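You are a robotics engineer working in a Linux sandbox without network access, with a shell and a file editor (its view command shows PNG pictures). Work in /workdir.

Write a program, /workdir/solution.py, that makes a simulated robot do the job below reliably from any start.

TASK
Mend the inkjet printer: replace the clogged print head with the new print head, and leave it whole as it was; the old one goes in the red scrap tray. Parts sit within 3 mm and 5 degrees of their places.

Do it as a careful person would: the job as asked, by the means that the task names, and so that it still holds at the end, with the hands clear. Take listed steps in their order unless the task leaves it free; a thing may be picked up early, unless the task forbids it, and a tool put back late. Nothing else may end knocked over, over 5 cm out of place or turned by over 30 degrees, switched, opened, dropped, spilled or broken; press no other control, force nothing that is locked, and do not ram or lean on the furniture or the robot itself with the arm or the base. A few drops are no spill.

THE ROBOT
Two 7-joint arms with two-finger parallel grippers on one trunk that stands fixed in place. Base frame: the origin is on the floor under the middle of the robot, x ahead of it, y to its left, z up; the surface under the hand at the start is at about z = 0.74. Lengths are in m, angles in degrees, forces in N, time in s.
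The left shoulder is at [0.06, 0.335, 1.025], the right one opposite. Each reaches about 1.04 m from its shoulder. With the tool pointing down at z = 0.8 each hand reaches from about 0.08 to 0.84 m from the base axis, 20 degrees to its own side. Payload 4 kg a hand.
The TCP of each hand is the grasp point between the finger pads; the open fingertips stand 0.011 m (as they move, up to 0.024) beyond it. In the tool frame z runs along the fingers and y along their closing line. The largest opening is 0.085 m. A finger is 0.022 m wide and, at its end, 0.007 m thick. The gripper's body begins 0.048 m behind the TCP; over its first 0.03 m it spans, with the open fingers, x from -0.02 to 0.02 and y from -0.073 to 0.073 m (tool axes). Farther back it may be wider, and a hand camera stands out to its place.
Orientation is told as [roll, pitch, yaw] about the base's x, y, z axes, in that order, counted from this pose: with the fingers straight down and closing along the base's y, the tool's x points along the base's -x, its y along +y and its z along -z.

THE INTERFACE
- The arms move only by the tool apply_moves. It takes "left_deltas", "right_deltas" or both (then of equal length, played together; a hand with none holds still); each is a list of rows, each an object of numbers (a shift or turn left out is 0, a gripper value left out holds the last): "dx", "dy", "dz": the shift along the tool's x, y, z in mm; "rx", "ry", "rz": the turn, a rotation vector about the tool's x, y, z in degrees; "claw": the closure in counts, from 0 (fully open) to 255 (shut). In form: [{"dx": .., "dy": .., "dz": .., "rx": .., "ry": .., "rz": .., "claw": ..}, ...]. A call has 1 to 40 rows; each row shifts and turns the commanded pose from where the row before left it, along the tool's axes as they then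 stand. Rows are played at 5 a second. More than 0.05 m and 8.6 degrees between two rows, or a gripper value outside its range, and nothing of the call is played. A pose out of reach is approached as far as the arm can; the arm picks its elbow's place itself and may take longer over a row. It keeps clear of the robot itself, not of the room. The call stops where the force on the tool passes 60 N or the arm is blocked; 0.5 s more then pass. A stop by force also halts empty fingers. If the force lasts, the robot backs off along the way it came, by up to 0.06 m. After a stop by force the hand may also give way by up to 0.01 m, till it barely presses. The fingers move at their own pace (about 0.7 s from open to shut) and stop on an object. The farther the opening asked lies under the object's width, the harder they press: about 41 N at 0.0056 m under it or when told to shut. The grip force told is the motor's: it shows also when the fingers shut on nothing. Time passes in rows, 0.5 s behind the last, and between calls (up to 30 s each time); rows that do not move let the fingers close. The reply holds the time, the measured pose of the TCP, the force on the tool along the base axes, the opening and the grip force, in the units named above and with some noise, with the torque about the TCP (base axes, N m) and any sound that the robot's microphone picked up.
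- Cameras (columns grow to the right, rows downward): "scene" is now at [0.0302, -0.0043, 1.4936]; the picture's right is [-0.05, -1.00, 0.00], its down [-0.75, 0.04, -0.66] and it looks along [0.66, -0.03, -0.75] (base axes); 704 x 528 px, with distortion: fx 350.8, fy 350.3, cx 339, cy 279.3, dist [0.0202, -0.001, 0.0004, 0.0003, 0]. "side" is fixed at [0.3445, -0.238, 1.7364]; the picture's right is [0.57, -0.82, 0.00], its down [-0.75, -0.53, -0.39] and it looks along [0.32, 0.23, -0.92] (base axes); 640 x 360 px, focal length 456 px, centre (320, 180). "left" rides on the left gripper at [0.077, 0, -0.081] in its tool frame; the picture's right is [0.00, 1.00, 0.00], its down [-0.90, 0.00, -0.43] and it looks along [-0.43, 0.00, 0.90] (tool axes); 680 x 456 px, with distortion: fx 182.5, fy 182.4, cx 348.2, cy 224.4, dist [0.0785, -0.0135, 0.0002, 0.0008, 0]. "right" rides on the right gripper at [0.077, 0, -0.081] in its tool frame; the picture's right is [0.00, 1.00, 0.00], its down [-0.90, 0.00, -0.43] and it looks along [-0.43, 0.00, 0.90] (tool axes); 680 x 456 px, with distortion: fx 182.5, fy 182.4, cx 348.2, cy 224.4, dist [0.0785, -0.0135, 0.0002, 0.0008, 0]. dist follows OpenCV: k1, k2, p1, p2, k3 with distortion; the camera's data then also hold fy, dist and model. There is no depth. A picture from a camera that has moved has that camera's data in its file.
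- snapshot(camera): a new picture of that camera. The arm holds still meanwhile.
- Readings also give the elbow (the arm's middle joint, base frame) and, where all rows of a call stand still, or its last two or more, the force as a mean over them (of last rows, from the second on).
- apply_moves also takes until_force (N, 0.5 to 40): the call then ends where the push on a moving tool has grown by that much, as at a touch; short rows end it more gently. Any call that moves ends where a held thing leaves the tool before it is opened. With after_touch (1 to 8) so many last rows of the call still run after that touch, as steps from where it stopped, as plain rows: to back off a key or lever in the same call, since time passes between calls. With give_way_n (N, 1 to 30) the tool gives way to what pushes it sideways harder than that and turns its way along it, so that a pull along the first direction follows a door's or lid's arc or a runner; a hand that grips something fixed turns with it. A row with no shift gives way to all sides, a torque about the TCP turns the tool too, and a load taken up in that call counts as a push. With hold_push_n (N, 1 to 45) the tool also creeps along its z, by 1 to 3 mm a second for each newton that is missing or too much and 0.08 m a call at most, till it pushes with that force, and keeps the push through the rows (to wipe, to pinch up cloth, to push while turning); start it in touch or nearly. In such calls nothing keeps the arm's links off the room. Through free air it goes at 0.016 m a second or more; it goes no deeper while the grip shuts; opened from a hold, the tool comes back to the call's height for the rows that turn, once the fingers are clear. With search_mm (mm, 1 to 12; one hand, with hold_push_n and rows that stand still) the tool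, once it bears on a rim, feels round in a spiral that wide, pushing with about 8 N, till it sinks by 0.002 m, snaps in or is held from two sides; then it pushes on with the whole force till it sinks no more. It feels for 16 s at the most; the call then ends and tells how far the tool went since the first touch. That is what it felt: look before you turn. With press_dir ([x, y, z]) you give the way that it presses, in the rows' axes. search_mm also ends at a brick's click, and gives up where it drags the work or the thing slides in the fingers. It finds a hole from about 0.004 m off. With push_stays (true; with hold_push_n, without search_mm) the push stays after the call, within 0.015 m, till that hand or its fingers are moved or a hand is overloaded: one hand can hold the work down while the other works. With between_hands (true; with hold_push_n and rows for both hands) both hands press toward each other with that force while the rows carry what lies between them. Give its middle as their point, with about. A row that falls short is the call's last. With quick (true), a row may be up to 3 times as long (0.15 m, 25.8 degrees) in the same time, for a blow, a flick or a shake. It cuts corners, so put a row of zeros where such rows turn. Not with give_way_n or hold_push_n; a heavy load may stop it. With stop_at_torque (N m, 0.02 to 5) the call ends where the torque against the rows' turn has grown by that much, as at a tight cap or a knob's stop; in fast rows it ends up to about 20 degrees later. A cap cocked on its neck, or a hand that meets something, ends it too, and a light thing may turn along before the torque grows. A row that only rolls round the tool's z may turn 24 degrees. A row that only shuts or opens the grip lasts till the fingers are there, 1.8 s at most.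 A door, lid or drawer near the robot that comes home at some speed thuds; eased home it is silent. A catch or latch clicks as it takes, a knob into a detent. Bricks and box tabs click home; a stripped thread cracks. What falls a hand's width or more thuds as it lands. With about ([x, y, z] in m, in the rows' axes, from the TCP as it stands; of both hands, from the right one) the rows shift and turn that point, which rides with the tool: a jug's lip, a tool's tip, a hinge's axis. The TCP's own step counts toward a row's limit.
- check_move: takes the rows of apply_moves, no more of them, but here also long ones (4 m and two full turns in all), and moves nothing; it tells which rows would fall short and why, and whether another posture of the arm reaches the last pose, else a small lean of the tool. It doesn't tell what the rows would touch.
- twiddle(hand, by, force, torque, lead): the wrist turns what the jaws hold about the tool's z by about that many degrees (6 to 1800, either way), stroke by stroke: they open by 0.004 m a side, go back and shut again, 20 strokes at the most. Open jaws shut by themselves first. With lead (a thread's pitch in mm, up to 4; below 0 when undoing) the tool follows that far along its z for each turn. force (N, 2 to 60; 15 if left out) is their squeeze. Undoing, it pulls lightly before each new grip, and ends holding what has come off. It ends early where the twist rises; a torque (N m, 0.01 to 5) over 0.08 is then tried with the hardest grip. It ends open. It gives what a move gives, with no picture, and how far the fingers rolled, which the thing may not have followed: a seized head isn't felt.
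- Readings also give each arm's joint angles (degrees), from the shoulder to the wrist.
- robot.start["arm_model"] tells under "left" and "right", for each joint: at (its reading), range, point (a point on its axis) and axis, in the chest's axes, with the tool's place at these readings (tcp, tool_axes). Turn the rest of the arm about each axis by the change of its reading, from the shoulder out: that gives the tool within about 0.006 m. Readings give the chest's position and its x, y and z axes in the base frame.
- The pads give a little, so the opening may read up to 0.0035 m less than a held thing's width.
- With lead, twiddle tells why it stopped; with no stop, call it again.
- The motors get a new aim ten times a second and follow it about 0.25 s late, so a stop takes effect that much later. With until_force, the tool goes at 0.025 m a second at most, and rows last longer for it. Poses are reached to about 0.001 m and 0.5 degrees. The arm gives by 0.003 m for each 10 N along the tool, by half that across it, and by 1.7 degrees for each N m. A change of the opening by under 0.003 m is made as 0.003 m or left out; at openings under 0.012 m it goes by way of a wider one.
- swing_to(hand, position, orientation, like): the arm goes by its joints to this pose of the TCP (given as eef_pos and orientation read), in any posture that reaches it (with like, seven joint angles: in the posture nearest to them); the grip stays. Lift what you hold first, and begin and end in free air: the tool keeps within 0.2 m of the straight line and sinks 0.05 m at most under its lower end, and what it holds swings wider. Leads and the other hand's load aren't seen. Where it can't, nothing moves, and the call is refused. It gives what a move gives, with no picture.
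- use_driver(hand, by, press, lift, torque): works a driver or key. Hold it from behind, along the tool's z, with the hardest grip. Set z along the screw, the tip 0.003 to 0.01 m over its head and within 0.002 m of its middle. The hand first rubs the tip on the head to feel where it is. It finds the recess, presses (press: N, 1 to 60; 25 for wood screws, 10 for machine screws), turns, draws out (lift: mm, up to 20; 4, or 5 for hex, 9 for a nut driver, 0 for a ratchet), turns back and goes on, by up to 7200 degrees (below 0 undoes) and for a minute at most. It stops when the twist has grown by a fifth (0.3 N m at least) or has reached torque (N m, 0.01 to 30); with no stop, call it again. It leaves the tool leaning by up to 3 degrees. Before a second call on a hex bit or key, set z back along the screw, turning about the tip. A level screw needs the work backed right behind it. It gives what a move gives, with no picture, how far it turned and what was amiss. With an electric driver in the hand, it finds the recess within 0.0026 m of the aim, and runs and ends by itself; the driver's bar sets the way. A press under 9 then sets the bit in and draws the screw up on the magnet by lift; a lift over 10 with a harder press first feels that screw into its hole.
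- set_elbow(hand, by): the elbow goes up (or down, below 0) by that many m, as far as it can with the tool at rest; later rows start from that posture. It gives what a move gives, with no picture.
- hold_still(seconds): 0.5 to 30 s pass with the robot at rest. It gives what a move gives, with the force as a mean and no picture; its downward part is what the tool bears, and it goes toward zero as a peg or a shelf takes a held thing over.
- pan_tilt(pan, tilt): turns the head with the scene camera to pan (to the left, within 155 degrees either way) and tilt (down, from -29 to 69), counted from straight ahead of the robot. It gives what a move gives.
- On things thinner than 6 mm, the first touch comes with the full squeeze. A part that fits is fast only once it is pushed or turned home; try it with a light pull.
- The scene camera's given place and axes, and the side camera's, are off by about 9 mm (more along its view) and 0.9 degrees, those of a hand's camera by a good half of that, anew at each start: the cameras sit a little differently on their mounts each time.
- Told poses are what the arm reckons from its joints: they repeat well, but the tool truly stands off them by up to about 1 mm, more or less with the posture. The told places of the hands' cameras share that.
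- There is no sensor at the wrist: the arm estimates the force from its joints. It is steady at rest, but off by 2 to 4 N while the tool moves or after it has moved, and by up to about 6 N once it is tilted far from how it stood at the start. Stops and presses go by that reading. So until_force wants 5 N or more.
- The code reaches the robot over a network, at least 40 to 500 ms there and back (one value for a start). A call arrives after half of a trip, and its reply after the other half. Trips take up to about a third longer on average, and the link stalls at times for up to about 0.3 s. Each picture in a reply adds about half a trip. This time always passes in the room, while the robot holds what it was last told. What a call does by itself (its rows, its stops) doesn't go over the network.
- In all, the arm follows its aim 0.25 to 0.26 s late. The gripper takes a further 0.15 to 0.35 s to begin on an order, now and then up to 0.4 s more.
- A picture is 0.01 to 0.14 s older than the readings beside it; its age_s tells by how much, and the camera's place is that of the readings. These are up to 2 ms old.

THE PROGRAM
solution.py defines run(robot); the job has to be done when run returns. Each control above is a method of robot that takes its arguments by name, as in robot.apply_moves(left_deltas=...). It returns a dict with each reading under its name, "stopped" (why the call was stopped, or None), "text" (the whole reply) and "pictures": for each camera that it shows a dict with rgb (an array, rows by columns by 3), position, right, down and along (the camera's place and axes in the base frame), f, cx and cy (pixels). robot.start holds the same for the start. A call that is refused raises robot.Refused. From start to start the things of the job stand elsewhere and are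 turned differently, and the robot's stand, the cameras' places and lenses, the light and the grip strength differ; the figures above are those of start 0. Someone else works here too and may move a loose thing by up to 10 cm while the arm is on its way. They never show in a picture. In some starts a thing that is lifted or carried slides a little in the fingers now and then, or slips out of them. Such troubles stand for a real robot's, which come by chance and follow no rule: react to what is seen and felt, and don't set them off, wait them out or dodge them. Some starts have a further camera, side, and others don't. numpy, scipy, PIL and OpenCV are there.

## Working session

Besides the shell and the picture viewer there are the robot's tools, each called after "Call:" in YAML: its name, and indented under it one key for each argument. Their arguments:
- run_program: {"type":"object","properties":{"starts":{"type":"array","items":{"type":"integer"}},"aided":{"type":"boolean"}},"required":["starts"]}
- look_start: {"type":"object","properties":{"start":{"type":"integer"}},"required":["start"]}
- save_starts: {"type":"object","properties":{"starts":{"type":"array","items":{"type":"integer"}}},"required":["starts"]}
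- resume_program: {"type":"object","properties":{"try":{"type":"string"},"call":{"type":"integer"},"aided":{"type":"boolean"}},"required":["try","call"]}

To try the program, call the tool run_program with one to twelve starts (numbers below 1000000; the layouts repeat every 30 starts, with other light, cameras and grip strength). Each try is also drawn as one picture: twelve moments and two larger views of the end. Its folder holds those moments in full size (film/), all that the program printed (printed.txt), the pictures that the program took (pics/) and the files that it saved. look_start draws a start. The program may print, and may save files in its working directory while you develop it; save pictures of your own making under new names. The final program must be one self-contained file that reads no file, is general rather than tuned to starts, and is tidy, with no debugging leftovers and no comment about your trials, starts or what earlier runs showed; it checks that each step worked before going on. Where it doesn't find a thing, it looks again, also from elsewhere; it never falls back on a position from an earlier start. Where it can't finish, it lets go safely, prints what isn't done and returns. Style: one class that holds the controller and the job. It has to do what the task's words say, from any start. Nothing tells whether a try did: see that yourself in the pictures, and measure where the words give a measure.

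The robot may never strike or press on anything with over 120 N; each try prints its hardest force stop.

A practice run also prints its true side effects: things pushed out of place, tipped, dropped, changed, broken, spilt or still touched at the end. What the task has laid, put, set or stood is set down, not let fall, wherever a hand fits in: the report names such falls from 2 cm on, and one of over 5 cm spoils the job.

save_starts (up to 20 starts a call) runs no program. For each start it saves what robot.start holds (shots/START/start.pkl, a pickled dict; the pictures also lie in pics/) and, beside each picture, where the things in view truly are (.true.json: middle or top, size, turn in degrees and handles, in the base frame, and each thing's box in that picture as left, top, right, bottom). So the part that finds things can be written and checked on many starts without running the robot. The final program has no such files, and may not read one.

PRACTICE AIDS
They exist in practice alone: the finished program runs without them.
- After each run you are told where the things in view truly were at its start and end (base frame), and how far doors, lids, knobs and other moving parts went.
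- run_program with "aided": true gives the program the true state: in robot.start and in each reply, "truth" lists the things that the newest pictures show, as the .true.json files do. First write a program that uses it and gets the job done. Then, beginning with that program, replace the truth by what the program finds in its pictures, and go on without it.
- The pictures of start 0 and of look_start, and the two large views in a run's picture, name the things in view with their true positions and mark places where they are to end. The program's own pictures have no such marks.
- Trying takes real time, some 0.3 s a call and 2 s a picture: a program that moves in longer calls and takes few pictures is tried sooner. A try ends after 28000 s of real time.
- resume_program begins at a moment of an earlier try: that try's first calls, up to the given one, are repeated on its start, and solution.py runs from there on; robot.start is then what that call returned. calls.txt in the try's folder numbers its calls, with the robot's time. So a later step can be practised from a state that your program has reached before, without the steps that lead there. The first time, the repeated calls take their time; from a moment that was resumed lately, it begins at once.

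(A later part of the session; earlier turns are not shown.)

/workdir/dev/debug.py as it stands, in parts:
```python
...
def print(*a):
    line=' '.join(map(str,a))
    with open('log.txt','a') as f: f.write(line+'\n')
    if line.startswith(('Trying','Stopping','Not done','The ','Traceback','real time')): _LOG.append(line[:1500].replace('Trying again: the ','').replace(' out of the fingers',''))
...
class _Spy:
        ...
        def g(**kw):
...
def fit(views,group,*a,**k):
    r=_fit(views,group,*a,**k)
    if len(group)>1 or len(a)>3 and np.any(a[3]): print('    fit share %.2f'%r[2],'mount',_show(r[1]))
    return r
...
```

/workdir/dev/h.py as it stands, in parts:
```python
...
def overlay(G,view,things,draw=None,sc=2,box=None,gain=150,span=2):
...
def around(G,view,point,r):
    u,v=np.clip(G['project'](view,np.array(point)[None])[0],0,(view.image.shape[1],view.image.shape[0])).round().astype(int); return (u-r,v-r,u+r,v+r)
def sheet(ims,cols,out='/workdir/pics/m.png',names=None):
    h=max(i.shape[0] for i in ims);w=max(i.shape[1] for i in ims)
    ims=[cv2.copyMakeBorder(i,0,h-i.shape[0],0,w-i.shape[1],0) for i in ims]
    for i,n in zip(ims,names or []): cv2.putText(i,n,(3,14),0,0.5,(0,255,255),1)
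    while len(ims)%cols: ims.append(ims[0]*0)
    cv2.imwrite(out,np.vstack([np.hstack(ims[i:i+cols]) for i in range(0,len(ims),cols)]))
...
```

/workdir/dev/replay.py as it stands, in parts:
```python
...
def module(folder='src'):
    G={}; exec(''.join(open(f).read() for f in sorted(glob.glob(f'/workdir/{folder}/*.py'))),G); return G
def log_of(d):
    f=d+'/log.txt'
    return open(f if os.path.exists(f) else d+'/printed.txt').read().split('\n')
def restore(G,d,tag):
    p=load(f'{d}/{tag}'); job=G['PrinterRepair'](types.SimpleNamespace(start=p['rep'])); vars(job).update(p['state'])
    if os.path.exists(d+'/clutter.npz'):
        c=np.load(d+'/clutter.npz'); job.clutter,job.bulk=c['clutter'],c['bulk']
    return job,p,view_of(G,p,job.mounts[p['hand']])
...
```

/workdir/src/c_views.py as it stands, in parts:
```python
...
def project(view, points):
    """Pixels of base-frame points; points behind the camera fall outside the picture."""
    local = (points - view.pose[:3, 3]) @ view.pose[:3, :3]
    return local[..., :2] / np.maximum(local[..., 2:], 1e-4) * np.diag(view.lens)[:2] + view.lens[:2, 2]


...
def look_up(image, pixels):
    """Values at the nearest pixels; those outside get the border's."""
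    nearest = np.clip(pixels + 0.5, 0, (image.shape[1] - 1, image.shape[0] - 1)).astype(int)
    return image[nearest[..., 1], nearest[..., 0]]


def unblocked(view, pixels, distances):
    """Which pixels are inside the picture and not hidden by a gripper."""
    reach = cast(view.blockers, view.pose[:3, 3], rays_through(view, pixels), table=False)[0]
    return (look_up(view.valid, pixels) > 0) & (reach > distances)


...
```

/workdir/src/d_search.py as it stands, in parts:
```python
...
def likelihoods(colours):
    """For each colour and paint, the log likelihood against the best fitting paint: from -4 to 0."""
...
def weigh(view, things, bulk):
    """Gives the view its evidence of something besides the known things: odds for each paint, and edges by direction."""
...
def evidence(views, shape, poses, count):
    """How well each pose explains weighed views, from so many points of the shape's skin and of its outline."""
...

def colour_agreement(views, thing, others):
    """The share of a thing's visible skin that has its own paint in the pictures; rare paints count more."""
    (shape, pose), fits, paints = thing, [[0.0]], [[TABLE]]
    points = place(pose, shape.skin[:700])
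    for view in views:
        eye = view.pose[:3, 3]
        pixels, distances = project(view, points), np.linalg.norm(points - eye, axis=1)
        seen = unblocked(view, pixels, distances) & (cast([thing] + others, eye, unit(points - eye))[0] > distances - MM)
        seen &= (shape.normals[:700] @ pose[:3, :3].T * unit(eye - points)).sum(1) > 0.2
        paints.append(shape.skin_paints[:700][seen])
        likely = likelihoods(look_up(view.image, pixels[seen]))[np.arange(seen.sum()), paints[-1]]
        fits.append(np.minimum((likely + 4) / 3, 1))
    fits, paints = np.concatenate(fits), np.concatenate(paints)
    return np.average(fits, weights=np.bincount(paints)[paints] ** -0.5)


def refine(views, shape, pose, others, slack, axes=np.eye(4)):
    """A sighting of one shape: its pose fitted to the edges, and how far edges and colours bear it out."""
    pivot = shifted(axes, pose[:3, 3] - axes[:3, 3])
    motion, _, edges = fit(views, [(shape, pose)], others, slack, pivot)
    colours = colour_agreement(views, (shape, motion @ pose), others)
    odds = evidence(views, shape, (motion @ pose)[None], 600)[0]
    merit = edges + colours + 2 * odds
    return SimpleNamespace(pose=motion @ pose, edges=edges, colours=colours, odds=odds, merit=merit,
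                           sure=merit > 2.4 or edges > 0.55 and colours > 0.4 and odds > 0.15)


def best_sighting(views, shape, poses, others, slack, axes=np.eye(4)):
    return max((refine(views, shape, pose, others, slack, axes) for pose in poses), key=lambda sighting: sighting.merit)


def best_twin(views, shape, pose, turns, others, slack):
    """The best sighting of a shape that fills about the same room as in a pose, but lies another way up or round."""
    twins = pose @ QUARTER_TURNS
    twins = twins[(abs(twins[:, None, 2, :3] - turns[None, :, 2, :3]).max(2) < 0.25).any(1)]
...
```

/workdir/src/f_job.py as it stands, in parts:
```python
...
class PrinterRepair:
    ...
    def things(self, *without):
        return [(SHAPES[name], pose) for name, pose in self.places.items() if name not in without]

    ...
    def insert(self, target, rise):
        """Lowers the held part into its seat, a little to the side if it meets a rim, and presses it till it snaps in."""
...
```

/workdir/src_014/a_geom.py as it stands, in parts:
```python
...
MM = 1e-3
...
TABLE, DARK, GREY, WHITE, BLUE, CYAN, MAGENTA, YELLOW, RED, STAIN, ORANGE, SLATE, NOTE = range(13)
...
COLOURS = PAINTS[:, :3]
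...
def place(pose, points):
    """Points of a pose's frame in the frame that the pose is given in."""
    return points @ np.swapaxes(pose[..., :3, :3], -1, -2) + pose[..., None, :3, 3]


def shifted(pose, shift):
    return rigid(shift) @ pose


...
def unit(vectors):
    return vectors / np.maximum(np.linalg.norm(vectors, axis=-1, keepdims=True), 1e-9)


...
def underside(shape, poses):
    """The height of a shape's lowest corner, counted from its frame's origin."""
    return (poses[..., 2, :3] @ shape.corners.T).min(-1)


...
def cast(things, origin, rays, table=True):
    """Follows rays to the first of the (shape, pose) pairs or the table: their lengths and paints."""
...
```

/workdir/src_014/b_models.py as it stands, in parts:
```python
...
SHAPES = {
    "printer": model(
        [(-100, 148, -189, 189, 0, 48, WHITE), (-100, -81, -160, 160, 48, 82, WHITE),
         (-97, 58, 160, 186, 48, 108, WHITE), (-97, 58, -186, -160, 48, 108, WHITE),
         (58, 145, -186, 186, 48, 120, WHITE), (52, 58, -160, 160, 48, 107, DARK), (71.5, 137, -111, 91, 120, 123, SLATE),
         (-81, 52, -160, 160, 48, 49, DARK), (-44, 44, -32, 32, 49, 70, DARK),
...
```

```bash
cd /workdir; python3 - <<'E'
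import sys; sys.path.insert(0,'dev')
from replay import *
rows=[]
for d in sorted(glob.glob('/workdir/runs/01[4-5]*')):
    L=log_of(d); S=[]
    for l in L:
        if l.startswith('    look'): S=[]
        m=re.match(r'    sighting e (\S+) c (\S+) o (\S+) (?:m \S+ )?(\S+) p(\[.*\])',l)
        if m: S.append((float(m[1]),float(m[2]),float(m[3]),m[4],eval(m[5])))
        m=re.match(r'  (confirmed|found) (.*): p(\[.*?\]).*ERR (\[.*?\]).*true tilt (\d+)',l)
        if m and S:
            p=np.array(eval(m[3])); s=min(S,key=lambda s:np.linalg.norm(p-s[4])); err=np.linalg.norm(eval(m[4]))
            rows.append((s[0],s[1],s[2],s[3],m[1],m[2],round(err,1),m[5],d[14:])); S=[]
print(len(rows))
for r in sorted(rows)[:45]: print(r)
print([r for r in rows if r[6]>5 and r[0]>0.5])
E
grep -v '^      #' runs/015_start3/log.txt | sed -n '/PICK/,$p' | grep -v 'look\|grip \|confirm [a-z ]*$\|fit share' | cut -c1-170 | head -120
```

```text
230
(0.32, 0.77, 0.68, 'SURE', 'found', 'black cartridge', np.float64(357.3), '90', '015_start17')
(0.41, 0.79, 0.78, 'SURE', 'found', 'black cartridge', np.float64(370.0), '90', '015_start17')
(0.43, 0.69, 0.67, 'SURE', 'confirmed', 'black cartridge', np.float64(378.3), '90', '015_start17')
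(0.45, 0.69, 0.71, 'SURE', 'confirmed', 'black cartridge', np.float64(356.2), '90', '015_start17')
(0.46, 0.67, 0.67, 'SURE', 'confirmed', 'black cartridge', np.float64(367.0), '90', '015_start17')
(0.46, 0.79, 0.71, 'SURE', 'found', 'black cartridge', np.float64(381.3), '90', '015_start17')
(0.58, 0.81, 0.36, 'SURE', 'found', 'old head', np.float64(2.3), '1', '015_start3')
(0.59, 0.46, 0.44, 'SURE', 'confirmed', 'new head', np.float64(0.9), '0', '014_start9')
(0.6, 0.85, 0.76, 'SURE', 'confirmed', 'colour cartridge', np.float64(1.1), '0', '014_start11')
(0.6, 0.86, 0.77, 'SURE', 'confirmed', 'colour cartridge', np.float64(1.2), '0', '014_start11')
(0.61, 0.47, 0.45, 'SURE', 'confirmed', 'new head', np.float64(0.7), '0', '014_start9')
(0.62, 0.85, 0.77, 'SURE', 'confirmed', 'colour cartridge', np.float64(0.9), '0', '014_start15')
(0.62, 0.87, 0.77, 'SURE', 'confirmed', 'colour cartridge', np.float64(1.8), '0', '014_start12')
(0.63, 0.8, 0.78, 'SURE', 'confirmed', 'new head', np.float64(1.7), '0', '014_start18')
(0.63, 0.92, 0.24, 'SURE', 'found', 'black cartridge', np.float64(1.2), '105', '015_start13')
(0.64, 0.73, 0.28, 'SURE', 'found', 'old head', np.float64(1.7), '2', '015_start16')
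(0.64, 0.88, 0.79, 'SURE', 'confirmed', 'colour cartridge', np.float64(1.6), '0', '014_start12')
(0.66, 0.55, 0.43, 'SURE', 'confirmed', 'new head', np.float64(1.1), '0', '014_start10')
(0.66, 0.79, 0.62, 'SURE', 'found', 'colour cartridge', np.float64(1.9), '90', '015_start2')
(0.66, 0.89, 0.85, 'SURE', 'found', 'colour cartridge', np.float64(1.9), '0', '014_start9')
(0.67, 0.84, 0.72, 'SURE', 'confirmed', 'colour cartridge', np.float64(1.2), '0', '014_start18')
(0.67, 0.86, 0.23, 'SURE', 'found', 'black cartridge', np.float64(0.8), '90', '015_start17')
(0.67, 0.89, 0.75, 'SURE', 'confirmed', 'colour cartridge', np.float64(1.2), '0', '014_start1')
(0.67, 0.9, 0.78, 'SURE', 'confirmed', 'colour cartridge', np.float64(1.3), '0', '014_start13')
(0.68, 0.6, 0.44, 'SURE', 'confirmed', 'new head', np.float64(0.7), '0', '014_start10')
(0.68, 0.84, 0.72, 'SURE', 'confirmed', 'colour cartridge', np.float64(1.4), '0', '014_start13')
(0.68, 0.84, 0.74, 'SURE', 'confirmed', 'colour cartridge', np.float64(0.9), '0', '014_start2')
(0.68, 0.86, 0.77, 'SURE', 'confirmed', 'colour cartridge', np.float64(1.1), '0', '014_start15')
(0.68, 0.87, 0.8, 'SURE', 'confirmed', 'colour cartridge', np.float64(1.1), '0', '014_start1')
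(0.69, 0.7, 0.59, 'SURE', 'confirmed', 'old head', np.float64(1.3), '0', '014_start11')
(0.69, 0.74, 0.36, 'SURE', 'confirmed', 'colour cartridge', np.float64(0.5), '25', '015_start11')
(0.69, 0.79, 0.48, 'SURE', 'found', 'colour cartridge', np.float64(1.3), '90', '015_start3')
(0.69, 0.86, 0.82, 'SURE', 'found', 'black cartridge', np.float64(1.4), '90', '015_start20')
(0.69, 0.9, 0.8, 'SURE', 'confirmed', 'colour cartridge', np.float64(0.8), '0', '014_start14')
(0.7, 0.9, 0.72, 'SURE', 'found', 'colour cartridge', np.float64(1.8), '0', '014_start10')
(0.71, 0.53, 0.62, 'SURE', 'confirmed', 'black cartridge', np.float64(0.7), '90', '015_start20')
(0.71, 0.56, 0.47, 'SURE', 'confirmed', 'old head', np.float64(0.8), '0', '014_start27')
(0.71, 0.62, 0.55, 'SURE', 'confirmed', 'old head', np.float64(1.4), '0', '014_start1')
(0.71, 0.68, 0.67, 'SURE', 'confirmed', 'old head', np.float64(1.2), '0', '015_start3')
(0.71, 0.86, 0.77, 'SURE', 'confirmed', 'colour cartridge', np.float64(0.9), '0', '014_start14')
(0.72, 0.58, 0.48, 'SURE', 'confirmed', 'old head', np.float64(1.7), '0', '014_start18')
(0.72, 0.65, 0.6, 'SURE', 'confirmed', 'old head', np.float64(0.9), '0', '014_start27')
(0.72, 0.73, 0.67, 'SURE', 'confirmed', 'old head', np.float64(1.5), '0', '014_start18')
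(0.72, 0.8, 0.52, 'SURE', 'found', 'old head', np.float64(2.0), '0', '015_start17')
(0.72, 0.88, 0.79, 'SURE', 'confirmed', 'colour cartridge', np.float64(1.3), '0', '014_start27')
[]
PICK colour cartridge table right seating True w 53 gape 0.018 p[564.8, -223.1, 883.4] yaw 91.1 tilt 0.1 0.1 s
  confirmed colour cartridge: p[564.7, -223.5, 849.8] yaw 1.2 tilt 0.1 ERR [-0.3, -0.5, -0.2] dyaw 0.2 (true tilt 0)
PUT colour cartridge table
Trying again: the colour cartridge TESTDROP.
HUNT ('colour cartridge', array([ 0.50126865, -0.24593381,  0.91150456]))
    sighting e 0.71 c 0.75 o 0.53 m 2.52 SURE p[573.7, -329.3, 814.1] yaw 143.0 tilt 90.0
    twin merit 1.79
    sighting e 0.71 c 0.76 o 0.53 m 2.54 SURE p[573.7, -329.3, 814.1] yaw 142.7 tilt 90.1
    twin merit 1.74
    sighting e 0.69 c 0.79 o 0.48 m 2.44 SURE p[573.8, -330.7, 814.3] yaw 142.8 tilt 90.1
    twin merit 1.88
    sighting e 0.68 c 0.79 o 0.48 m 2.43 SURE p[573.8, -330.7, 814.3] yaw 143.2 tilt 90.3
    twin merit 1.89
  found colour cartridge: p[573.8, -330.7, 814.3] yaw 142.8 tilt 90.1 ERR [0.8, -0.7, -0.7] dyaw -0.2 (true tilt 90) 84 s
PICK colour cartridge table left seating False w 30 gape 0.02 p[553.3, -315.1, 839.8] yaw 142.8 tilt 45.1 0.7 s
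    sighting e 0.80 c 0.68 o 0.57 m 2.61 SURE p[573.4, -329.9, 814.4] yaw 143.2 tilt 90.2
    twin merit 2.14
  confirmed colour cartridge: p[573.4, -329.9, 814.4] yaw 143.2 tilt 90.2 ERR [0.4, 0.1, -0.6] dyaw 0.2 (true tilt 90)
PUT colour cartridge table
      CHECK left hand would fall short: row 28, 29 (row 28: the arm would meet the other arm; short by 0.006 m and 7.0 degrees; no clear posture reaches the last pose fro
Trying again: the left arm cannot reach there.
PUT colour cartridge table
      CHECK left hand would fall short: row 25, 26, 27, 28, 29 (row 25: the arm would meet the other arm; short by 0.005 m and 7.0 degrees; no clear posture reaches the l
Trying again: the left arm cannot reach there.
PUT colour cartridge table
    sighting e 0.81 c 0.74 o 0.38 m 2.32 SURE p[387.3, -370.8, 765.9] yaw -32.6 tilt 0.1
    twin merit 1.84
  confirmed colour cartridge: p[387.3, -370.8, 765.9] yaw -32.6 tilt 0.1 ERR [-1.7, -0.8, -0.1] dyaw -2.6 (true tilt 0)
PICK black cartridge table right seating True w 53 gape 0.018 p[564.1, -196.6, 883.3] yaw 91.2 tilt 0.1 0.1 s
  confirmed black cartridge: p[564.6, -196.0, 849.7] yaw 1.2 tilt 0.1 ERR [-0.4, -1.0, -0.3] dyaw 0.2 (true tilt 0)
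PUT black cartridge table
Trying again: the black cartridge TESTDROP.
HUNT ('black cartridge', array([ 0.45931341, -0.22422056,  0.87551392]))
    sighting e 0.84 c 0.80 o 0.36 m 2.36 SURE p[420.5, -182.8, 764.0] yaw 111.4 tilt 90.1
    twin merit 2.35
    sighting e 0.84 c 0.77 o 0.38 m 2.37 SURE p[420.8, -182.9, 763.9] yaw 110.4 tilt 91.3
    twin merit 2.33
  found black cartridge: p[420.5, -182.8, 764.0] yaw 111.4 tilt 90.1 ERR [0.5, -1.8, -2.0] dyaw -179.6 (true tilt 180) 35 s
PICK black cartridge table right seating False w 20 gape 0.014 p[412.9, -163.8, 799.0] yaw -68.5 tilt 30.1 0.3 s
    sighting e 0.49 c 0.54 o 0.36 m 1.76 unsure p[420.6, -181.8, 763.9] yaw 112.0 tilt 90.1
    twin merit 2.64
Trying again: the black cartridge lies another way round.
PICK black cartridge table left seating False w 53 gape 0.02 p[404.4, -189.8, 781.7] yaw 22.1 tilt 45.0 0.4 s
    sighting e 0.82 c 0.82 o 0.22 m 2.07 SURE p[421.4, -180.2, 765.2] yaw 136.8 tilt 179.9
    twin merit 2.39
Trying again: the black cartridge lies another way round.
PICK old head tray right seating True w 8 gape 0.018 p[532.0, -212.7, 866.4] yaw 91.2 tilt 0.1 0.7 s
  confirmed old head: p[559.7, -212.2, 834.8] yaw 1.2 tilt 0.1 ERR [-0.3, -0.2, -0.2] dyaw 0.2 (true tilt 0)
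PUT old head tray
Trying again: the old head TESTDROP.
HUNT ('old head', array([ 0.56292526, -0.17974651,  0.88083962]))
    sighting e 0.57 c 0.74 o 0.01 m 1.33 unsure p[524.4, -320.7, 815.0] yaw 1.7 tilt 89.9
    twin merit 1.06
    sighting e 0.43 c 0.71 o 0.24 m 1.63 unsure p[559.9, -206.9, 846.1] yaw -0.1 tilt 19.6
    twin merit 0.90
    sighting e 0.77 c 0.61 o 0.25 m 1.89 SURE p[544.2, -206.0, 864.4] yaw -0.1 tilt 0.1
    twin merit 1.16
    sighting e 0.58 c 0.81 o 0.36 m 2.12 SURE p[560.0, -211.8, 843.1] yaw 1.2 tilt 0.2
    twin merit 0.86
    sighting e 0.60 c 0.71 o 0.29 m 1.88 SURE p[559.8, -208.0, 846.4] yaw -0.4 tilt 16.5
    twin merit 0.95
  found old head: p[559.9, -211.7, 844.8] yaw 1.3 tilt 0.9 ERR [-0.1, -0.7, -2.2] dyaw 0.3 (true tilt 1) 91 s
PICK old head tray right seating True w 8 gape 0.02 p[531.7, -211.9, 876.3] yaw -88.7 tilt 0.9 0.5 s
    sighting e 0.75 c 0.84 o 0.39 m 2.36 SURE p[559.8, -212.0, 845.0] yaw 1.4 tilt 0.8
    twin merit 1.21
  confirmed old head: p[559.8, -212.0, 845.0] yaw 1.4 tilt 0.8 ERR [-0.2, -1.0, -2.0] dyaw 0.4 (true tilt 1)
PUT old head tray
    sighting e 0.88 c 0.82 o 0.66 m 3.02 SURE p[570.4, 103.6, 739.3] yaw -89.5 tilt 0.0
    twin merit 3.24
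Trying again: the tray lies another way round.
PUT old head tray
    sighting e 0.86 c 0.81 o 0.63 m 2.93 SURE p[570.7, 105.3, 738.7] yaw -179.6 tilt 0.1
    twin merit 2.87
  confirmed tray: p[570.7, 105.3, 738.7] yaw -179.6 tilt 0.1 ERR [0.7, 0.3, -1.3] dyaw -179.6 (true tilt 0)
    sighting e 0.71 c 0.68 o 0.67 m 2.72 SURE p[571.3, 104.6, 767.9] yaw -44.4 tilt 0.1
    twin merit 1.53
  confirmed old head: p[571.3, 104.6, 767.9] yaw -44.4 tilt 0.1 ERR [0.3, -0.4, -1.1] dyaw 0.6 (true tilt 0)
    sighting e 0.92 c 0.79 o 0.72 m 3.16 SURE p[570.6, 105.8, 738.6] yaw -179.6 tilt 0.1
    twin merit 3.14
  confirmed tray: p[570.6, 105.8, 738.6] yaw -179.6 tilt 0.1 ERR [0.6, 0.8, -1.4] dyaw -179.6 (true tilt 0)
PICK new head printer left seating False w 52 gape 0.02 p[722.6, 87.5, 777.0] yaw 162.1 tilt 15.0 1.8 s
    sighting e 0.91 c 0.63 o 0.48 m 2.50 SURE p[755.4, 75.0, 764.5] yaw -19.0 tilt 0.0
    twin merit 0.96
  confirmed new head: p[755.4, 75.0, 764.5] yaw -19.0 tilt 0.0 ERR [-0.6, -0.0, -0.5] dyaw 0.0 (true tilt 0)
PUT new head printer
Trying again: the new head slipped out of the fingers.
HUNT ('new head', array([0.62039465, 0.04608967, 0.80180141]))
    sighting e 0.37 c 0.82 o 0.01 m 1.21 unsure p[504.2, -94.0, 815.0] yaw -89.4 tilt 90.0
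    twin merit 1.31
    sighting e 0.73 c 0.84 o 0.59 m 2.75 SURE p[664.0, 51.3, 777.9] yaw -2.5 tilt 36.7
    twin merit 0.54
  found new head: p[664.0, 51.3, 777.9] yaw -2.5 tilt 36.7 ERR [-1.0, 0.3, -1.1] dyaw 0.5 (true tilt 38) 43 s
PICK new head printer left seating False w 52 gape 0.02 p[638.0, 52.4, 808.8] yaw 177.5 tilt 8.3 0.5 s
    sighting e 0.79 c 0.84 o 0.71 m 3.06 SURE p[664.6, 51.0, 778.4] yaw -2.2 tilt 37.3
  confirmed new head: p[664.6, 51.0, 778.4] yaw -2.2 tilt 37.3 ERR [-0.4, 0.0, -0.6] dyaw 0.8 (true tilt 38)
PUT new head printer
    sighting e 0.91 c 0.55 o 0.45 m 2.37 SURE p[376.9, -86.8, 765.2] yaw -30.0 tilt 0.1
    twin merit 0.49
  confirmed new head: p[376.9, -86.8, 765.2] yaw -30.0 tilt 0.1 ERR [-0.1, 0.2, 0.2] dyaw -0.0 (true tilt 0)
PICK new head printer right seating True w 8 gape 0.02 p[352.7, -72.8, 796.9] yaw -120.0 tilt 0.1 0.7 s
      CHECK left hand would fall short: row 4, 5, 6, 7 (row 4: joint 4 at its end (1 is at the shoulder); short by 0.011 m and 1.0 degrees; another posture of the arm rea
Trying again: the left arm cannot reach there.
PICK new head printer right seating True w 8 gape 0.02 p[352.7, -72.8, 796.9] yaw -120.0 tilt 0.1 0.6 s
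      CHECK left hand would fall short: row 4, 5, 6, 7 (row 4: joint 4 at its end (1 is at the shoulder); short by 0.011 m and 1.0 degrees; another posture of the arm rea
Trying again: the left arm cannot reach there.
PICK new head printer right seating True w 8 gape 0.02 p[352.7, -72.8, 796.9] yaw -120.0 tilt 0.1 1.2 s
      CHECK left hand would fall short: row 4, 5, 6, 7 (row 4: joint 4 at its end (1 is at the shoulder); short by 0.011 m and 1.0 degrees; another posture of the arm rea
Trying again: the left arm cannot reach there.
PICK new head printer right seating True w 8 gape 0.02 p[352.7, -72.8, 796.9] yaw -120.0 tilt 0.1 1.2 s
      CHECK left hand would fall short: row 4, 5, 6, 7 (row 4: joint 4 at its end (1 is at the shoulder); short by 0.011 m and 1.0 degrees; another posture of the arm rea
Trying again: the left arm cannot reach there.
PICK new head printer right seating True w 8 gape 0.02 p[352.7, -72.8, 796.9] yaw -120.0 tilt 0.1 1.0 s
      CHECK left hand would fall short: row 4, 5, 6, 7 (row 4: joint 4 at its end (1 is at the shoulder); short by 0.011 m and 1.0 degrees; another posture of the arm rea
Trying again: the left arm cannot reach there.
PICK new head printer right seating True w 8 gape 0.02 p[352.7, -72.8, 796.9] yaw -120.0 tilt 0.1 1.0 s
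      CHECK left hand would fall short: row 4, 5, 6, 7 (row 4: joint 4 at its end (1 is at the shoulder); short by 0.011 m and 1.0 degrees; another posture of the arm rea
Trying again: the left arm cannot reach there.
PICK new head printer right seating True w 8 gape 0.02 p[352.7, -72.8, 796.9] yaw -120.0 tilt 0.1 0.9 s
      CHECK left hand would fall short: row 4, 5, 6, 7 (row 4: joint 4 at its end (1 is at the shoulder); short by 0.011 m and 1.0 degrees; another posture of the arm rea
Trying again: the left arm cannot reach there.
```

```bash
cd /workdir; grep -v '^      #' runs/015_start3/log.txt | sed -n '/black cartridge TESTDROP/,/PICK old head/p' | grep -n 'look\|twin\|sighting' | cut -c1-120; grep -v '^      #' runs/015_start20/log.txt | sed -n '/PICK/,$p' | grep -v 'grip \|confirm [a-z ]*$\|fit share' | cut -c1-150 | uniq | sed -n '/black cartridge TESTDROP/,$p' | head -50
```

```text
3:    look 026_right
4:    look 027_right
5:    look 028_right
6:    sighting e 0.84 c 0.80 o 0.36 m 2.36 SURE p[420.5, -182.8, 764.0] yaw 111.4 tilt 90.1
7:    twin merit 2.35
8:    sighting e 0.84 c 0.77 o 0.38 m 2.37 SURE p[420.8, -182.9, 763.9] yaw 110.4 tilt 91.3
9:    twin merit 2.33
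12:    look 029_right
14:    sighting e 0.49 c 0.54 o 0.36 m 1.76 unsure p[420.6, -181.8, 763.9] yaw 112.0 tilt 90.1
15:    twin merit 2.64
18:    look 030_left
20:    sighting e 0.82 c 0.82 o 0.22 m 2.07 SURE p[421.4, -180.2, 765.2] yaw 136.8 tilt 179.9
21:    twin merit 2.39
Trying again: the black cartridge TESTDROP.
HUNT ('black cartridge', array([ 0.45854201, -0.21035775,  0.85731181]))
    look 023_right
    look 024_right
    look 025_right
    sighting e 0.80 c 0.82 o 0.63 m 2.88 SURE p[414.6, -150.0, 749.3] yaw 174.9 tilt 90.0
    twin merit 2.86
    sighting e 0.80 c 0.82 o 0.64 m 2.90 SURE p[414.7, -150.1, 749.3] yaw -5.1 tilt 91.4
    twin merit 2.85
    look 026_right
    look 027_right
    look 028_right
    sighting e 0.69 c 0.86 o 0.82 m 3.19 SURE p[413.4, -150.3, 749.5] yaw -5.3 tilt 90.0
    twin merit 3.16
    sighting e 0.70 c 0.86 o 0.83 m 3.21 SURE p[413.4, -150.3, 749.5] yaw -5.3 tilt 90.3
    twin merit 3.16
  found black cartridge: p[413.4, -150.3, 749.5] yaw -5.3 tilt 90.0 ERR [0.4, -1.3, -0.5] dyaw 169.7 (true tilt 90) 80 s
PICK black cartridge table right seating False w 52 gape 0.02 p[413.4, -150.0, 767.3] yaw 174.7 tilt 0.0 0.5 s
    look 029_right
    sighting e 0.84 c 0.84 o 0.82 m 3.32 SURE p[413.2, -150.2, 749.5] yaw -5.3 tilt 90.0
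    twin merit 3.37
  confirmed black cartridge: p[413.2, -150.2, 749.5] yaw -5.3 tilt 90.0 ERR [0.2, -1.2, -0.5] dyaw 169.7 (true tilt 90)
    look 030_right
PUT black cartridge table
    look 031_right
    look 032_right
    sighting e 0.80 c 0.69 o 0.55 m 2.59 SURE p[381.7, -268.3, 749.9] yaw 60.0 tilt 90.0
    twin merit 2.43
  confirmed black cartridge: p[381.7, -268.3, 749.9] yaw 60.0 tilt 90.0 ERR [0.7, -0.3, -0.1] dyaw 180.0 (true tilt 90)
PICK black cartridge table left seating False w 53 gape 0.02 p[365.9, -259.2, 767.9] yaw 150.0 tilt 45.0 0.3 s
    look 033_left
    sighting e 0.71 c 0.53 o 0.62 m 2.48 SURE p[381.5, -268.4, 749.7] yaw 59.9 tilt 90.0
    twin merit 2.64
  confirmed black cartridge: p[381.5, -268.4, 749.7] yaw 59.9 tilt 90.0 ERR [0.5, -0.4, -0.3] dyaw 179.9 (true tilt 90)
    look 034_left
PUT black cartridge table
    look 035_left
Trying again: the left arm did not get where it was going.
PICK old head tray right seating True w 8 gape 0.018 p[532.9, -212.6, 866.3] yaw 89.0 tilt 0.1 0.6 s
      CHECK left hand would fall short: row 1, 2 (row 1: the arm would meet the other arm; short by 0.029 m and 0.0 degrees; another posture of the ar
Trying again: the left arm cannot reach there.
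PICK old head tray right seating True w 8 gape 0.018 p[532.9, -212.6, 866.3] yaw 89.0 tilt 0.1 0.0 s
      CHECK left hand would fall short: row 1, 2 (row 1: the arm would meet the other arm; short by 0.029 m and 0.0 degrees; another posture of the ar
Trying again: the left arm cannot reach there.
PICK old head tray right seating True w 8 gape 0.018 p[532.9, -212.6, 866.3] yaw 89.0 tilt 0.1 0.0 s
      CHECK left hand would fall short: row 1, 2 (row 1: the arm would meet the other arm; short by 0.029 m and 0.0 degrees; another posture of the ar
Trying again: the left arm cannot reach there.
PICK old head tray right seating True w 8 gape 0.018 p[532.9, -212.6, 866.3] yaw 89.0 tilt 0.1 0.0 s
      CHECK left hand would fall short: row 1, 2 (row 1: the arm would meet the other arm; short by 0.029 m and 0.0 degrees; another posture of the ar
Trying again: the left arm cannot reach there.
```

```bash
cd /workdir; cat dev/t20.py; cat dev/t17.py; cat dev/t19.py
```

```text
from replay import *
G=module(); g=types.SimpleNamespace(**G); print(len(g.QUARTER_TURNS))
out={}
for d,tag,n in list(confirms())[int(sys.argv[1])::2]:
    job,p,v=restore(G,d,tag)
    if n in('printer','tray') or n in job.seated(): continue
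    sh=g.SHAPES[n]; oth=job.things(n)+job.load(); g.weigh(v,oth,job.bulk); r=g.refine([v],sh,job.places[n],oth,g.FLAT)
    t=time.time(); w=g.best_twin([v],sh,r.pose,sh.rests,oth,g.FLAT)
    out.setdefault(n,[]).append(r.merit-w.merit)
    if r.merit-w.merit<.25 or r.edges<.65: print(d[-12:],tag,n,'e %.2f c %.2f o %.2f | twin e %.2f c %.2f o %.2f'%(r.edges,r.colours,r.odds,w.edges,w.colours,w.odds),'tilt %.0f'%g.tilt_of(r.pose),show(g.inverse(r.pose)@w.pose),'%.1f s'%(time.time()-t))
for n,o in out.items(): print(n,np.percentile(o,[0,10,50,90]).round(2))
from h import *
G={}; exec(src('a','b','c','d','e','f'),G); globals().update({k:v for k,v in G.items() if k[0]!='_'})
none=np.zeros(MAP_SHAPE,bool); ims=[];names=[]
PN='TABLE DARK GREY WHITE BLUE CYAN MAGENTA YELLOW RED STAIN ORANGE SLATE NOTE'.split()
for a in sys.argv[1:]:
    f,n=a.split(':'); n=[k for k in SHAPES if k.startswith(n)][0]
    p=load('/workdir/runs/'+f); st=p['state']; v=view_of(G,p,st['mounts'][p['hand']])
    oth=[(SHAPES[m],T) for m,T in st['places'].items() if m!=n]; sh=SHAPES[n]
    weigh(v,oth,none); r=refine([v],sh,st['places'][n],oth,FLAT); pose=r.pose
    print(f,'e %.2f c %.2f o %.2f m %.2f'%(r.edges,r.colours,r.odds,r.merit))
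    points=place(pose,sh.skin[:700]); eye=v.pose[:3,3]; px,d=project(v,points),np.linalg.norm(points-eye,axis=1)
    seen=unblocked(v,px,d)&(cast([(sh,pose)]+oth,eye,unit(points-eye))[0]>d-MM)&((sh.normals[:700]@pose[:3,:3].T*unit(eye-points)).sum(1)>.2)
    for k in np.unique(sh.skin_paints[:700][seen]):
        m=seen&(sh.skin_paints[:700]==k); c=look_up(v.image,px[m]); print('   ',PN[k],m.sum(),np.median(c,0).round(2),COLOURS[k],np.minimum((likelihoods(c)[:,k]+4)/3,1).mean().round(2))
    ims.append(overlay(G,v,[(sh,r.pose)]+oth,[(sh,r.pose)],4,around(G,v,pose[:3,3],60)))
sheet(ims,3)
from replay import *
folder=sys.argv[1]; G=module(folder); g=types.SimpleNamespace(**G)
res=[]; mounts={}
for d,tags in measures():
    R=[restore(G,d,t) for t in tags]; job=R[0][0]; T=truth(R[0][1],'printer')
    if T is None: continue
    ok=job.align('right',[r[2] for r in R],(20,20,.5,.03,.03,3),(4,4,10,.7,.7,.7))
    res.append([*(job.places['printer']-T)[:3,3]*1e3,g.yaw_of(job.places['printer'])-g.yaw_of(T),ok]); mounts.setdefault(d,[]).append(np.r_[job.mounts['right'][:3,3]*1e3,g.turn_of(job.mounts['right'])])
res=np.array(res,float); print(folder,len(res),'mean',res.mean(0).round(2),'sd',res.std(0).round(2),'mount sd',np.mean([np.std(m,0) for m in mounts.values()],0).round(2))
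out=[]
for d,tag,n in confirms():
    job,p,v=restore(G,d,tag)
    if n=='printer' or n in job.seated(): continue
    T=truth(p,n); 
    if T is None: continue
    oth=job.things(n)+job.load(); g.weigh(v,oth,job.bulk); r=g.refine([v],g.SHAPES[n],job.places[n],oth,g.FLAT)
    if n!='tray' and g.tilt_of(r.pose)<3 and np.linalg.norm((r.pose-T)[:3,3])<.01: out.append([*(r.pose-T)[:3,3]*1e3,(g.yaw_of(r.pose)-g.yaw_of(T)+180)%360-180,r.edges,r.colours,r.odds])
out=np.array(out); print(len(out),'mean',out.mean(0).round(2),'sd',out.std(0).round(2),'min',out.min(0).round(2),'max',out.max(0).round(2))
```

```bash
cd /workdir; python3 dev/t17.py 015_start3/029_right:black 015_start3/030_left:black 015_start20/029_right:black 015_start20/032_right:black 015_start20/033_left:black 015_start17/045_right:black; cp pics/m.png pics/m1.png; python3 - <<'E'
import sys; sys.path.insert(0,'dev')
from replay import *
G=module(); ims=[];names=[]
for d,tags,pt in (('015_start3',['026_right','027_right','028_right','029_right','030_left'],(0.421,-0.181,0.765)),('015_start20',['026_right','027_right','028_right','029_right','032_right'],(0.413,-0.15,0.75)),('015_start17',['047_right','048_right','079_right','080_right','081_right'],(0.529,-0.13,0.8))):
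    for t in tags:
        job,p,v=restore(G,'/workdir/runs/'+d,t); q=pt if t!='032_right' else (0.381,-0.268,0.75)
        ims.append(overlay(G,v,[],[],3,around(G,v,q,45),gain=190)); names.append(d[4:]+t)
sheet(ims,5,names=names)
E
```

```text
015_start3/029_right e 0.49 c 0.54 o 0.36 m 1.76
    DARK 56 [0.29 0.31 0.32] [0.26 0.28 0.3 ] 1.0
    WHITE 28 [0.12 0.15 0.2 ] [1.15 1.22 1.22] 0.0
015_start3/030_left e 0.62 c 0.78 o 0.17 m 1.75
    DARK 154 [0.18 0.23 0.28] [0.26 0.28 0.3 ] 0.85
015_start20/029_right e 0.84 c 0.84 o 0.82 m 3.32
    DARK 119 [0.32 0.34 0.36] [0.26 0.28 0.3 ] 0.92
015_start20/032_right e 0.80 c 0.69 o 0.55 m 2.59
    DARK 150 [0.37 0.4  0.41] [0.26 0.28 0.3 ] 0.75
015_start20/033_left e 0.71 c 0.53 o 0.62 m 2.48
    DARK 118 [0.44 0.46 0.49] [0.26 0.28 0.3 ] 0.76
    WHITE 14 [0.37 0.44 0.53] [1.15 1.22 1.22] 0.0
015_start17/045_right e 0.90 c 0.51 o 0.43 m 2.27
    DARK 126 [0.16 0.22 0.29] [0.26 0.28 0.3 ] 0.33
    WHITE 28 [0.99 1.04 1.04] [1.15 1.22 1.22] 1.0
```

View /workdir/pics/m.png

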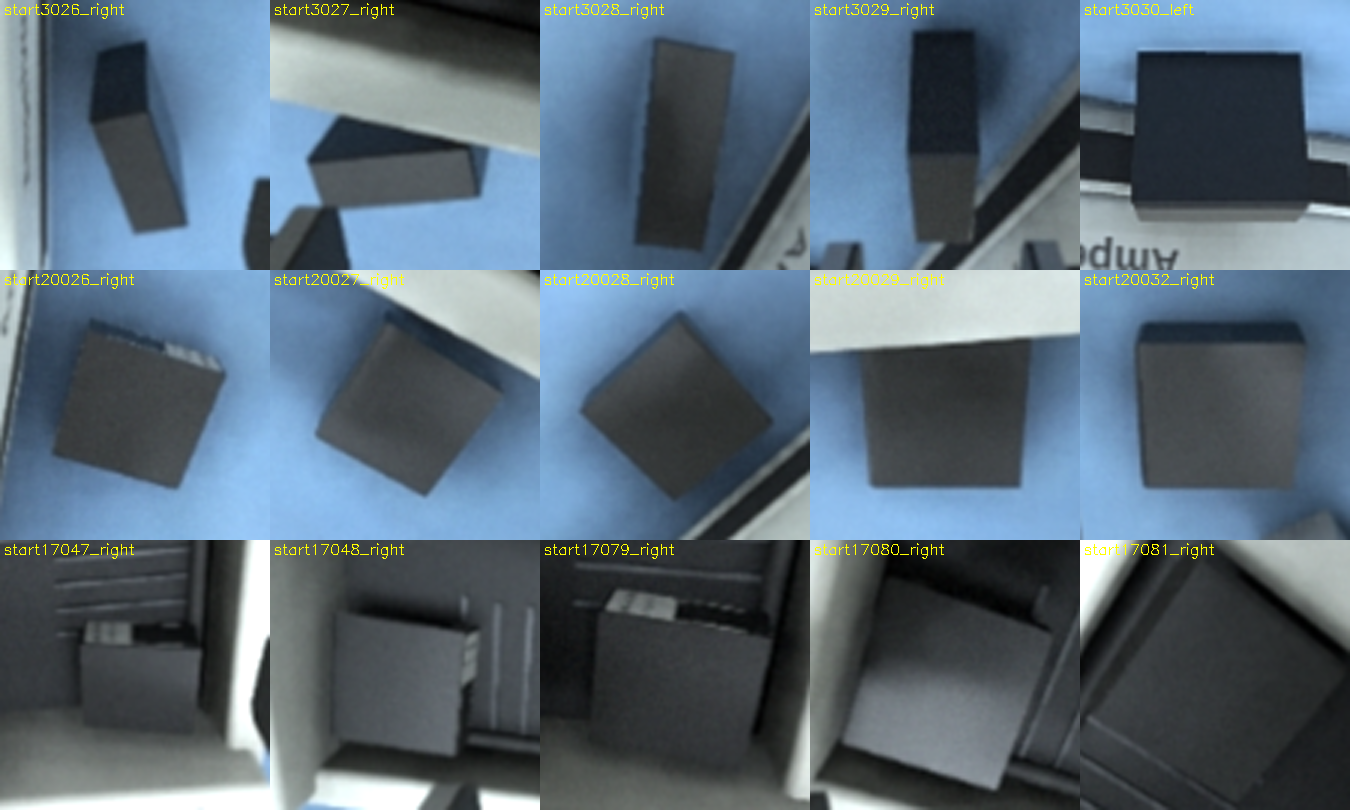

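```bash
cd /workdir; rm -rf src_015; cp -r src src_015; python3 - <<'E'
import re
p='src/d_search.py'; s=open(p).read()
old=s[s.index('def colour_agreement'):s.index('def best_sighting')]
new='''def colour_agreement(views, thing, others):
    """Compares a thing's visible skin with the pictures.

    Returns the share that has its own paint, rare paints counting more, and how much of each face's
    pattern is amiss, whatever the light on that face."""
    (shape, pose), fits, paints, amiss = thing, [[0.0]], [[TABLE]], 0
    points, normals = place(pose, shape.skin[:700]), shape.normals[:700]
    for view in views:
        eye = view.pose[:3, 3]
        pixels, distances = project(view, points), np.linalg.norm(points - eye, axis=1)
        seen = unblocked(view, pixels, distances) & (cast([thing] + others, eye, unit(points - eye))[0] > distances - MM)
        seen &= (normals @ pose[:3, :3].T * unit(eye - points)).sum(1) > 0.2
        paint, colours, faces = shape.skin_paints[:700][seen], look_up(view.image, pixels[seen]), normals[seen] @ (1, 2, 3)
        paints.append(paint)
        fits.append(np.minimum((likelihoods(colours)[np.arange(len(paint)), paint] + 4) / 3, 1))
        light = np.log((colours + 0.05) / (COLOURS[paint] + 0.05))
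        for face in np.unique(faces):
            stray = abs(light[faces == face] - np.median(light[faces == face], 0)).max(1)
            amiss += np.clip(3 * (stray - 0.35), 0, 1).sum() / len(points)
    fits, paints = np.concatenate(fits), np.concatenate(paints)
    return np.average(fits, weights=np.bincount(paints)[paints] ** -0.5), amiss


def refine(views, shape, pose, others, slack, axes=np.eye(4)):
    """A sighting of one shape: its pose fitted to the edges, and how far edges and colours bear it out."""
    pivot = shifted(axes, pose[:3, 3] - axes[:3, 3])
    motion, _, edges = fit(views, [(shape, pose)], others, slack, pivot)
    colours, amiss = colour_agreement(views, (shape, motion @ pose), others)
    odds = evidence(views, shape, (motion @ pose)[None], 600)[0]
    return SimpleNamespace(pose=motion @ pose, edges=edges, colours=colours, odds=odds, amiss=amiss,
                           merit=edges + colours + 2 * odds, sure=edges > 0.52 and colours > 0.4 and odds > 0.15)


'''
open(p,'w').write(s.replace(old,new))
E
cat > dev/t23.py <<'E'
from replay import *
G=module(); g=types.SimpleNamespace(**G)
same=[np.eye(4)]+[T for T in g.QUARTER_TURNS if abs(T[1,1])>.9]
def test(d,tags,n,pose=None):
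    R=[restore(G,'/workdir/runs/'+d,t) for t in tags]; job=R[0][0]; V=[r[2] for r in R]; sh=g.SHAPES[n]; oth=job.things(n)
    pose=job.places[n] if pose is None else restore(G,'/workdir/runs/'+d,pose)[0].places[n]
    for v in V: g.weigh(v,oth,job.bulk)
    pose=g.refine(V,sh,pose,oth,g.FLAT).pose; print(d,tags,len(sh.skin))
    for T in same:
        P=pose@T; P[2,3]+=g.underside(sh,pose)-g.underside(sh,P); r=g.refine(V,sh,P,oth,g.FLAT)
        print('   top',P[:3,2].round(1),'back',P[:3,0].round(1),'e %.2f c %.2f o %.2f m %.2f amiss %.3f'%(r.edges,r.colours,r.odds,r.merit,r.amiss))
b='black cartridge'
test('015_start3',['026_right','027_right','028_right'],b,'029_right')
test('015_start3',['029_right'],b); test('015_start3',['030_left'],b)
test('015_start20',['026_right','027_right','028_right'],b,'029_right'); test('015_start20',['033_left'],b); test('015_start17',['045_right'],b)
E
python3 dev/t23.py
```

```text
015_start3 ['026_right', '027_right', '028_right'] 388
   top [-0.4  0.9 -0. ] back [ 0. -0. -1.] e 0.84 c 0.79 o 0.37 m 2.39 amiss 0.006
   top [ 0.4 -0.9  0. ] back [ 0. -0. -1.] e 0.72 c 0.60 o 0.37 m 2.07 amiss 0.047
   top [ 0.4 -0.9  0. ] back [-0.  0.  1.] e 0.64 c 0.56 o 0.35 m 1.89 amiss 0.045
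   top [-0.4  0.9 -0. ] back [-0.  0.  1.] e 0.84 c 0.80 o 0.36 m 2.36 amiss 0.006
   top [ 0. -0. -1.] back [ 0.4 -0.9  0. ] e 0.85 c 0.79 o 0.34 m 2.32 amiss 0.001
   top [-0.  0.  1.] back [-0.4  0.9 -0. ] e 0.43 c 0.63 o 0.35 m 1.75 amiss 0.130
   top [ 0. -0. -1.] back [-0.4  0.9 -0. ] e 0.84 c 0.79 o 0.34 m 2.32 amiss 0.001
   top [-0.  0.  1.] back [ 0.4 -0.9  0. ] e 0.46 c 0.61 o 0.34 m 1.74 amiss 0.124
015_start3 ['029_right'] 388
   top [-0.4  0.9 -0. ] back [ 0. -0. -1.] e 0.50 c 0.54 o 0.36 m 1.76 amiss 0.048
   top [ 0.4 -0.9  0. ] back [ 0. -0. -1.] e 0.81 c 0.88 o 0.47 m 2.63 amiss 0.000
   top [ 0.4 -0.9  0. ] back [-0.  0.  1.] e 0.84 c 0.86 o 0.44 m 2.58 amiss 0.008
   top [-0.4  0.9 -0. ] back [-0.  0.  1.] e 0.44 c 0.53 o 0.36 m 1.68 amiss 0.041
   top [ 0. -0. -1.] back [ 0.4 -0.9  0. ] e 0.85 c 0.87 o 0.46 m 2.64 amiss 0.001
   top [-0.  0.  1.] back [-0.4  0.9 -0. ] e 0.52 c 0.82 o 0.51 m 2.37 amiss 0.041
   top [ 0. -0. -1.] back [-0.4  0.9 -0. ] e 0.85 c 0.87 o 0.45 m 2.61 amiss 0.001
   top [-0.  0.  1.] back [ 0.4 -0.9  0. ] e 0.53 c 0.82 o 0.47 m 2.29 amiss 0.043
015_start3 ['030_left'] 388
   top [ 0. -0. -1.] back [ 0.4 -0.9  0. ] e 0.62 c 0.78 o 0.17 m 1.74 amiss 0.015
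   top [-0.  0.  1.] back [ 0.4 -0.9  0. ] e 0.81 c 0.87 o 0.34 m 2.35 amiss 0.041
   top [-0.  0.  1.] back [-0.4  0.9 -0. ] e 0.81 c 0.88 o 0.35 m 2.38 amiss 0.041
   top [ 0. -0. -1.] back [-0.4  0.9 -0. ] e 0.62 c 0.78 o 0.17 m 1.74 amiss 0.015
   top [ 0.4 -0.9  0. ] back [-0.  0.  1.] e 0.82 c 0.76 o 0.10 m 1.77 amiss 0.013
   top [-0.4  0.9 -0. ] back [ 0. -0. -1.] e 0.68 c 0.78 o 0.12 m 1.71 amiss 0.037
   top [ 0.4 -0.9  0. ] back [ 0. -0. -1.] e 0.81 c 0.76 o 0.11 m 1.80 amiss 0.013
   top [-0.4  0.9 -0. ] back [-0.  0.  1.] e 0.71 c 0.78 o 0.10 m 1.69 amiss 0.037
015_start20 ['026_right', '027_right', '028_right'] 388
   top [ 0.1  1.  -0. ] back [ 1.  -0.1 -0. ] e 0.68 c 0.86 o 0.82 m 3.19 amiss 0.028
   top [-0.1 -1.   0. ] back [ 1.  -0.1 -0. ] e 0.66 c 0.73 o 0.79 m 2.97 amiss 0.064
   top [-0.1 -1.   0. ] back [-1.   0.1  0. ] e 0.74 c 0.76 o 0.79 m 3.09 amiss 0.053
   top [ 0.1  1.  -0. ] back [-1.   0.1  0. ] e 0.64 c 0.86 o 0.83 m 3.16 amiss 0.029
   top [ 1.  -0.1 -0. ] back [-0.1 -1.   0. ] e 0.53 c 0.78 o 0.75 m 2.80 amiss 0.026
   top [-1.   0.1  0. ] back [ 0.1  1.  -0. ] e 0.61 c 0.85 o 0.78 m 3.02 amiss 0.016
   top [ 1.  -0.1 -0. ] back [ 0.1  1.  -0. ] e 0.54 c 0.74 o 0.75 m 2.77 amiss 0.016
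   top [-1.   0.1  0. ] back [-0.1 -1.   0. ] e 0.62 c 0.85 o 0.78 m 3.03 amiss 0.016
015_start20 ['033_left'] 388
   top [-0.9  0.5  0. ] back [ 0.5  0.9 -0. ] e 0.71 c 0.53 o 0.62 m 2.48 amiss 0.021
   top [ 0.9 -0.5 -0. ] back [ 0.5  0.9 -0. ] e 0.89 c 0.68 o 0.53 m 2.64 amiss 0.000
   top [ 0.9 -0.5 -0. ] back [-0.5 -0.9  0. ] e 0.89 c 0.68 o 0.53 m 2.64 amiss 0.000
   top [-0.9  0.5  0. ] back [-0.5 -0.9  0. ] e 0.72 c 0.53 o 0.62 m 2.50 amiss 0.021
   top [ 0.5  0.9 -0. ] back [ 0.9 -0.5 -0. ] e 0.68 c 0.69 o 0.55 m 2.46 amiss 0.000
   top [-0.5 -0.9  0. ] back [-0.9  0.5  0. ] e 0.68 c 0.68 o 0.53 m 2.41 amiss 0.000
   top [ 0.5  0.9 -0. ] back [-0.9  0.5  0. ] e 0.68 c 0.68 o 0.53 m 2.41 amiss 0.000
   top [-0.5 -0.9  0. ] back [ 0.9 -0.5 -0. ] e 0.68 c 0.68 o 0.54 m 2.46 amiss 0.000
015_start17 ['045_right'] 388
   top [ 0. -0.  1.] back [0.3 1.  0. ] e 0.90 c 0.51 o 0.43 m 2.27 amiss 0.005
   top [-0.  0. -1.] back [0.3 1.  0. ] e 0.89 c 0.28 o 0.04 m 1.25 amiss 0.051
   top [-0.  0. -1.] back [-0.3 -1.  -0. ] e 0.89 c 0.28 o 0.04 m 1.25 amiss 0.051
   top [ 0. -0.  1.] back [-0.3 -1.  -0. ] e 0.72 c 0.35 o 0.17 m 1.41 amiss 0.071
   top [0.3 1.  0. ] back [-0.  0. -1.] e 0.88 c 0.28 o 0.06 m 1.28 amiss 0.046
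   top [-0.3 -1.  -0. ] back [ 0. -0.  1.] e 0.88 c 0.28 o 0.05 m 1.25 amiss 0.046
   top [0.3 1.  0. ] back [ 0. -0.  1.] e 0.88 c 0.28 o 0.05 m 1.25 amiss 0.046
   top [-0.3 -1.  -0. ] back [-0.  0. -1.] e 0.88 c 0.28 o 0.06 m 1.27 amiss 0.047
```

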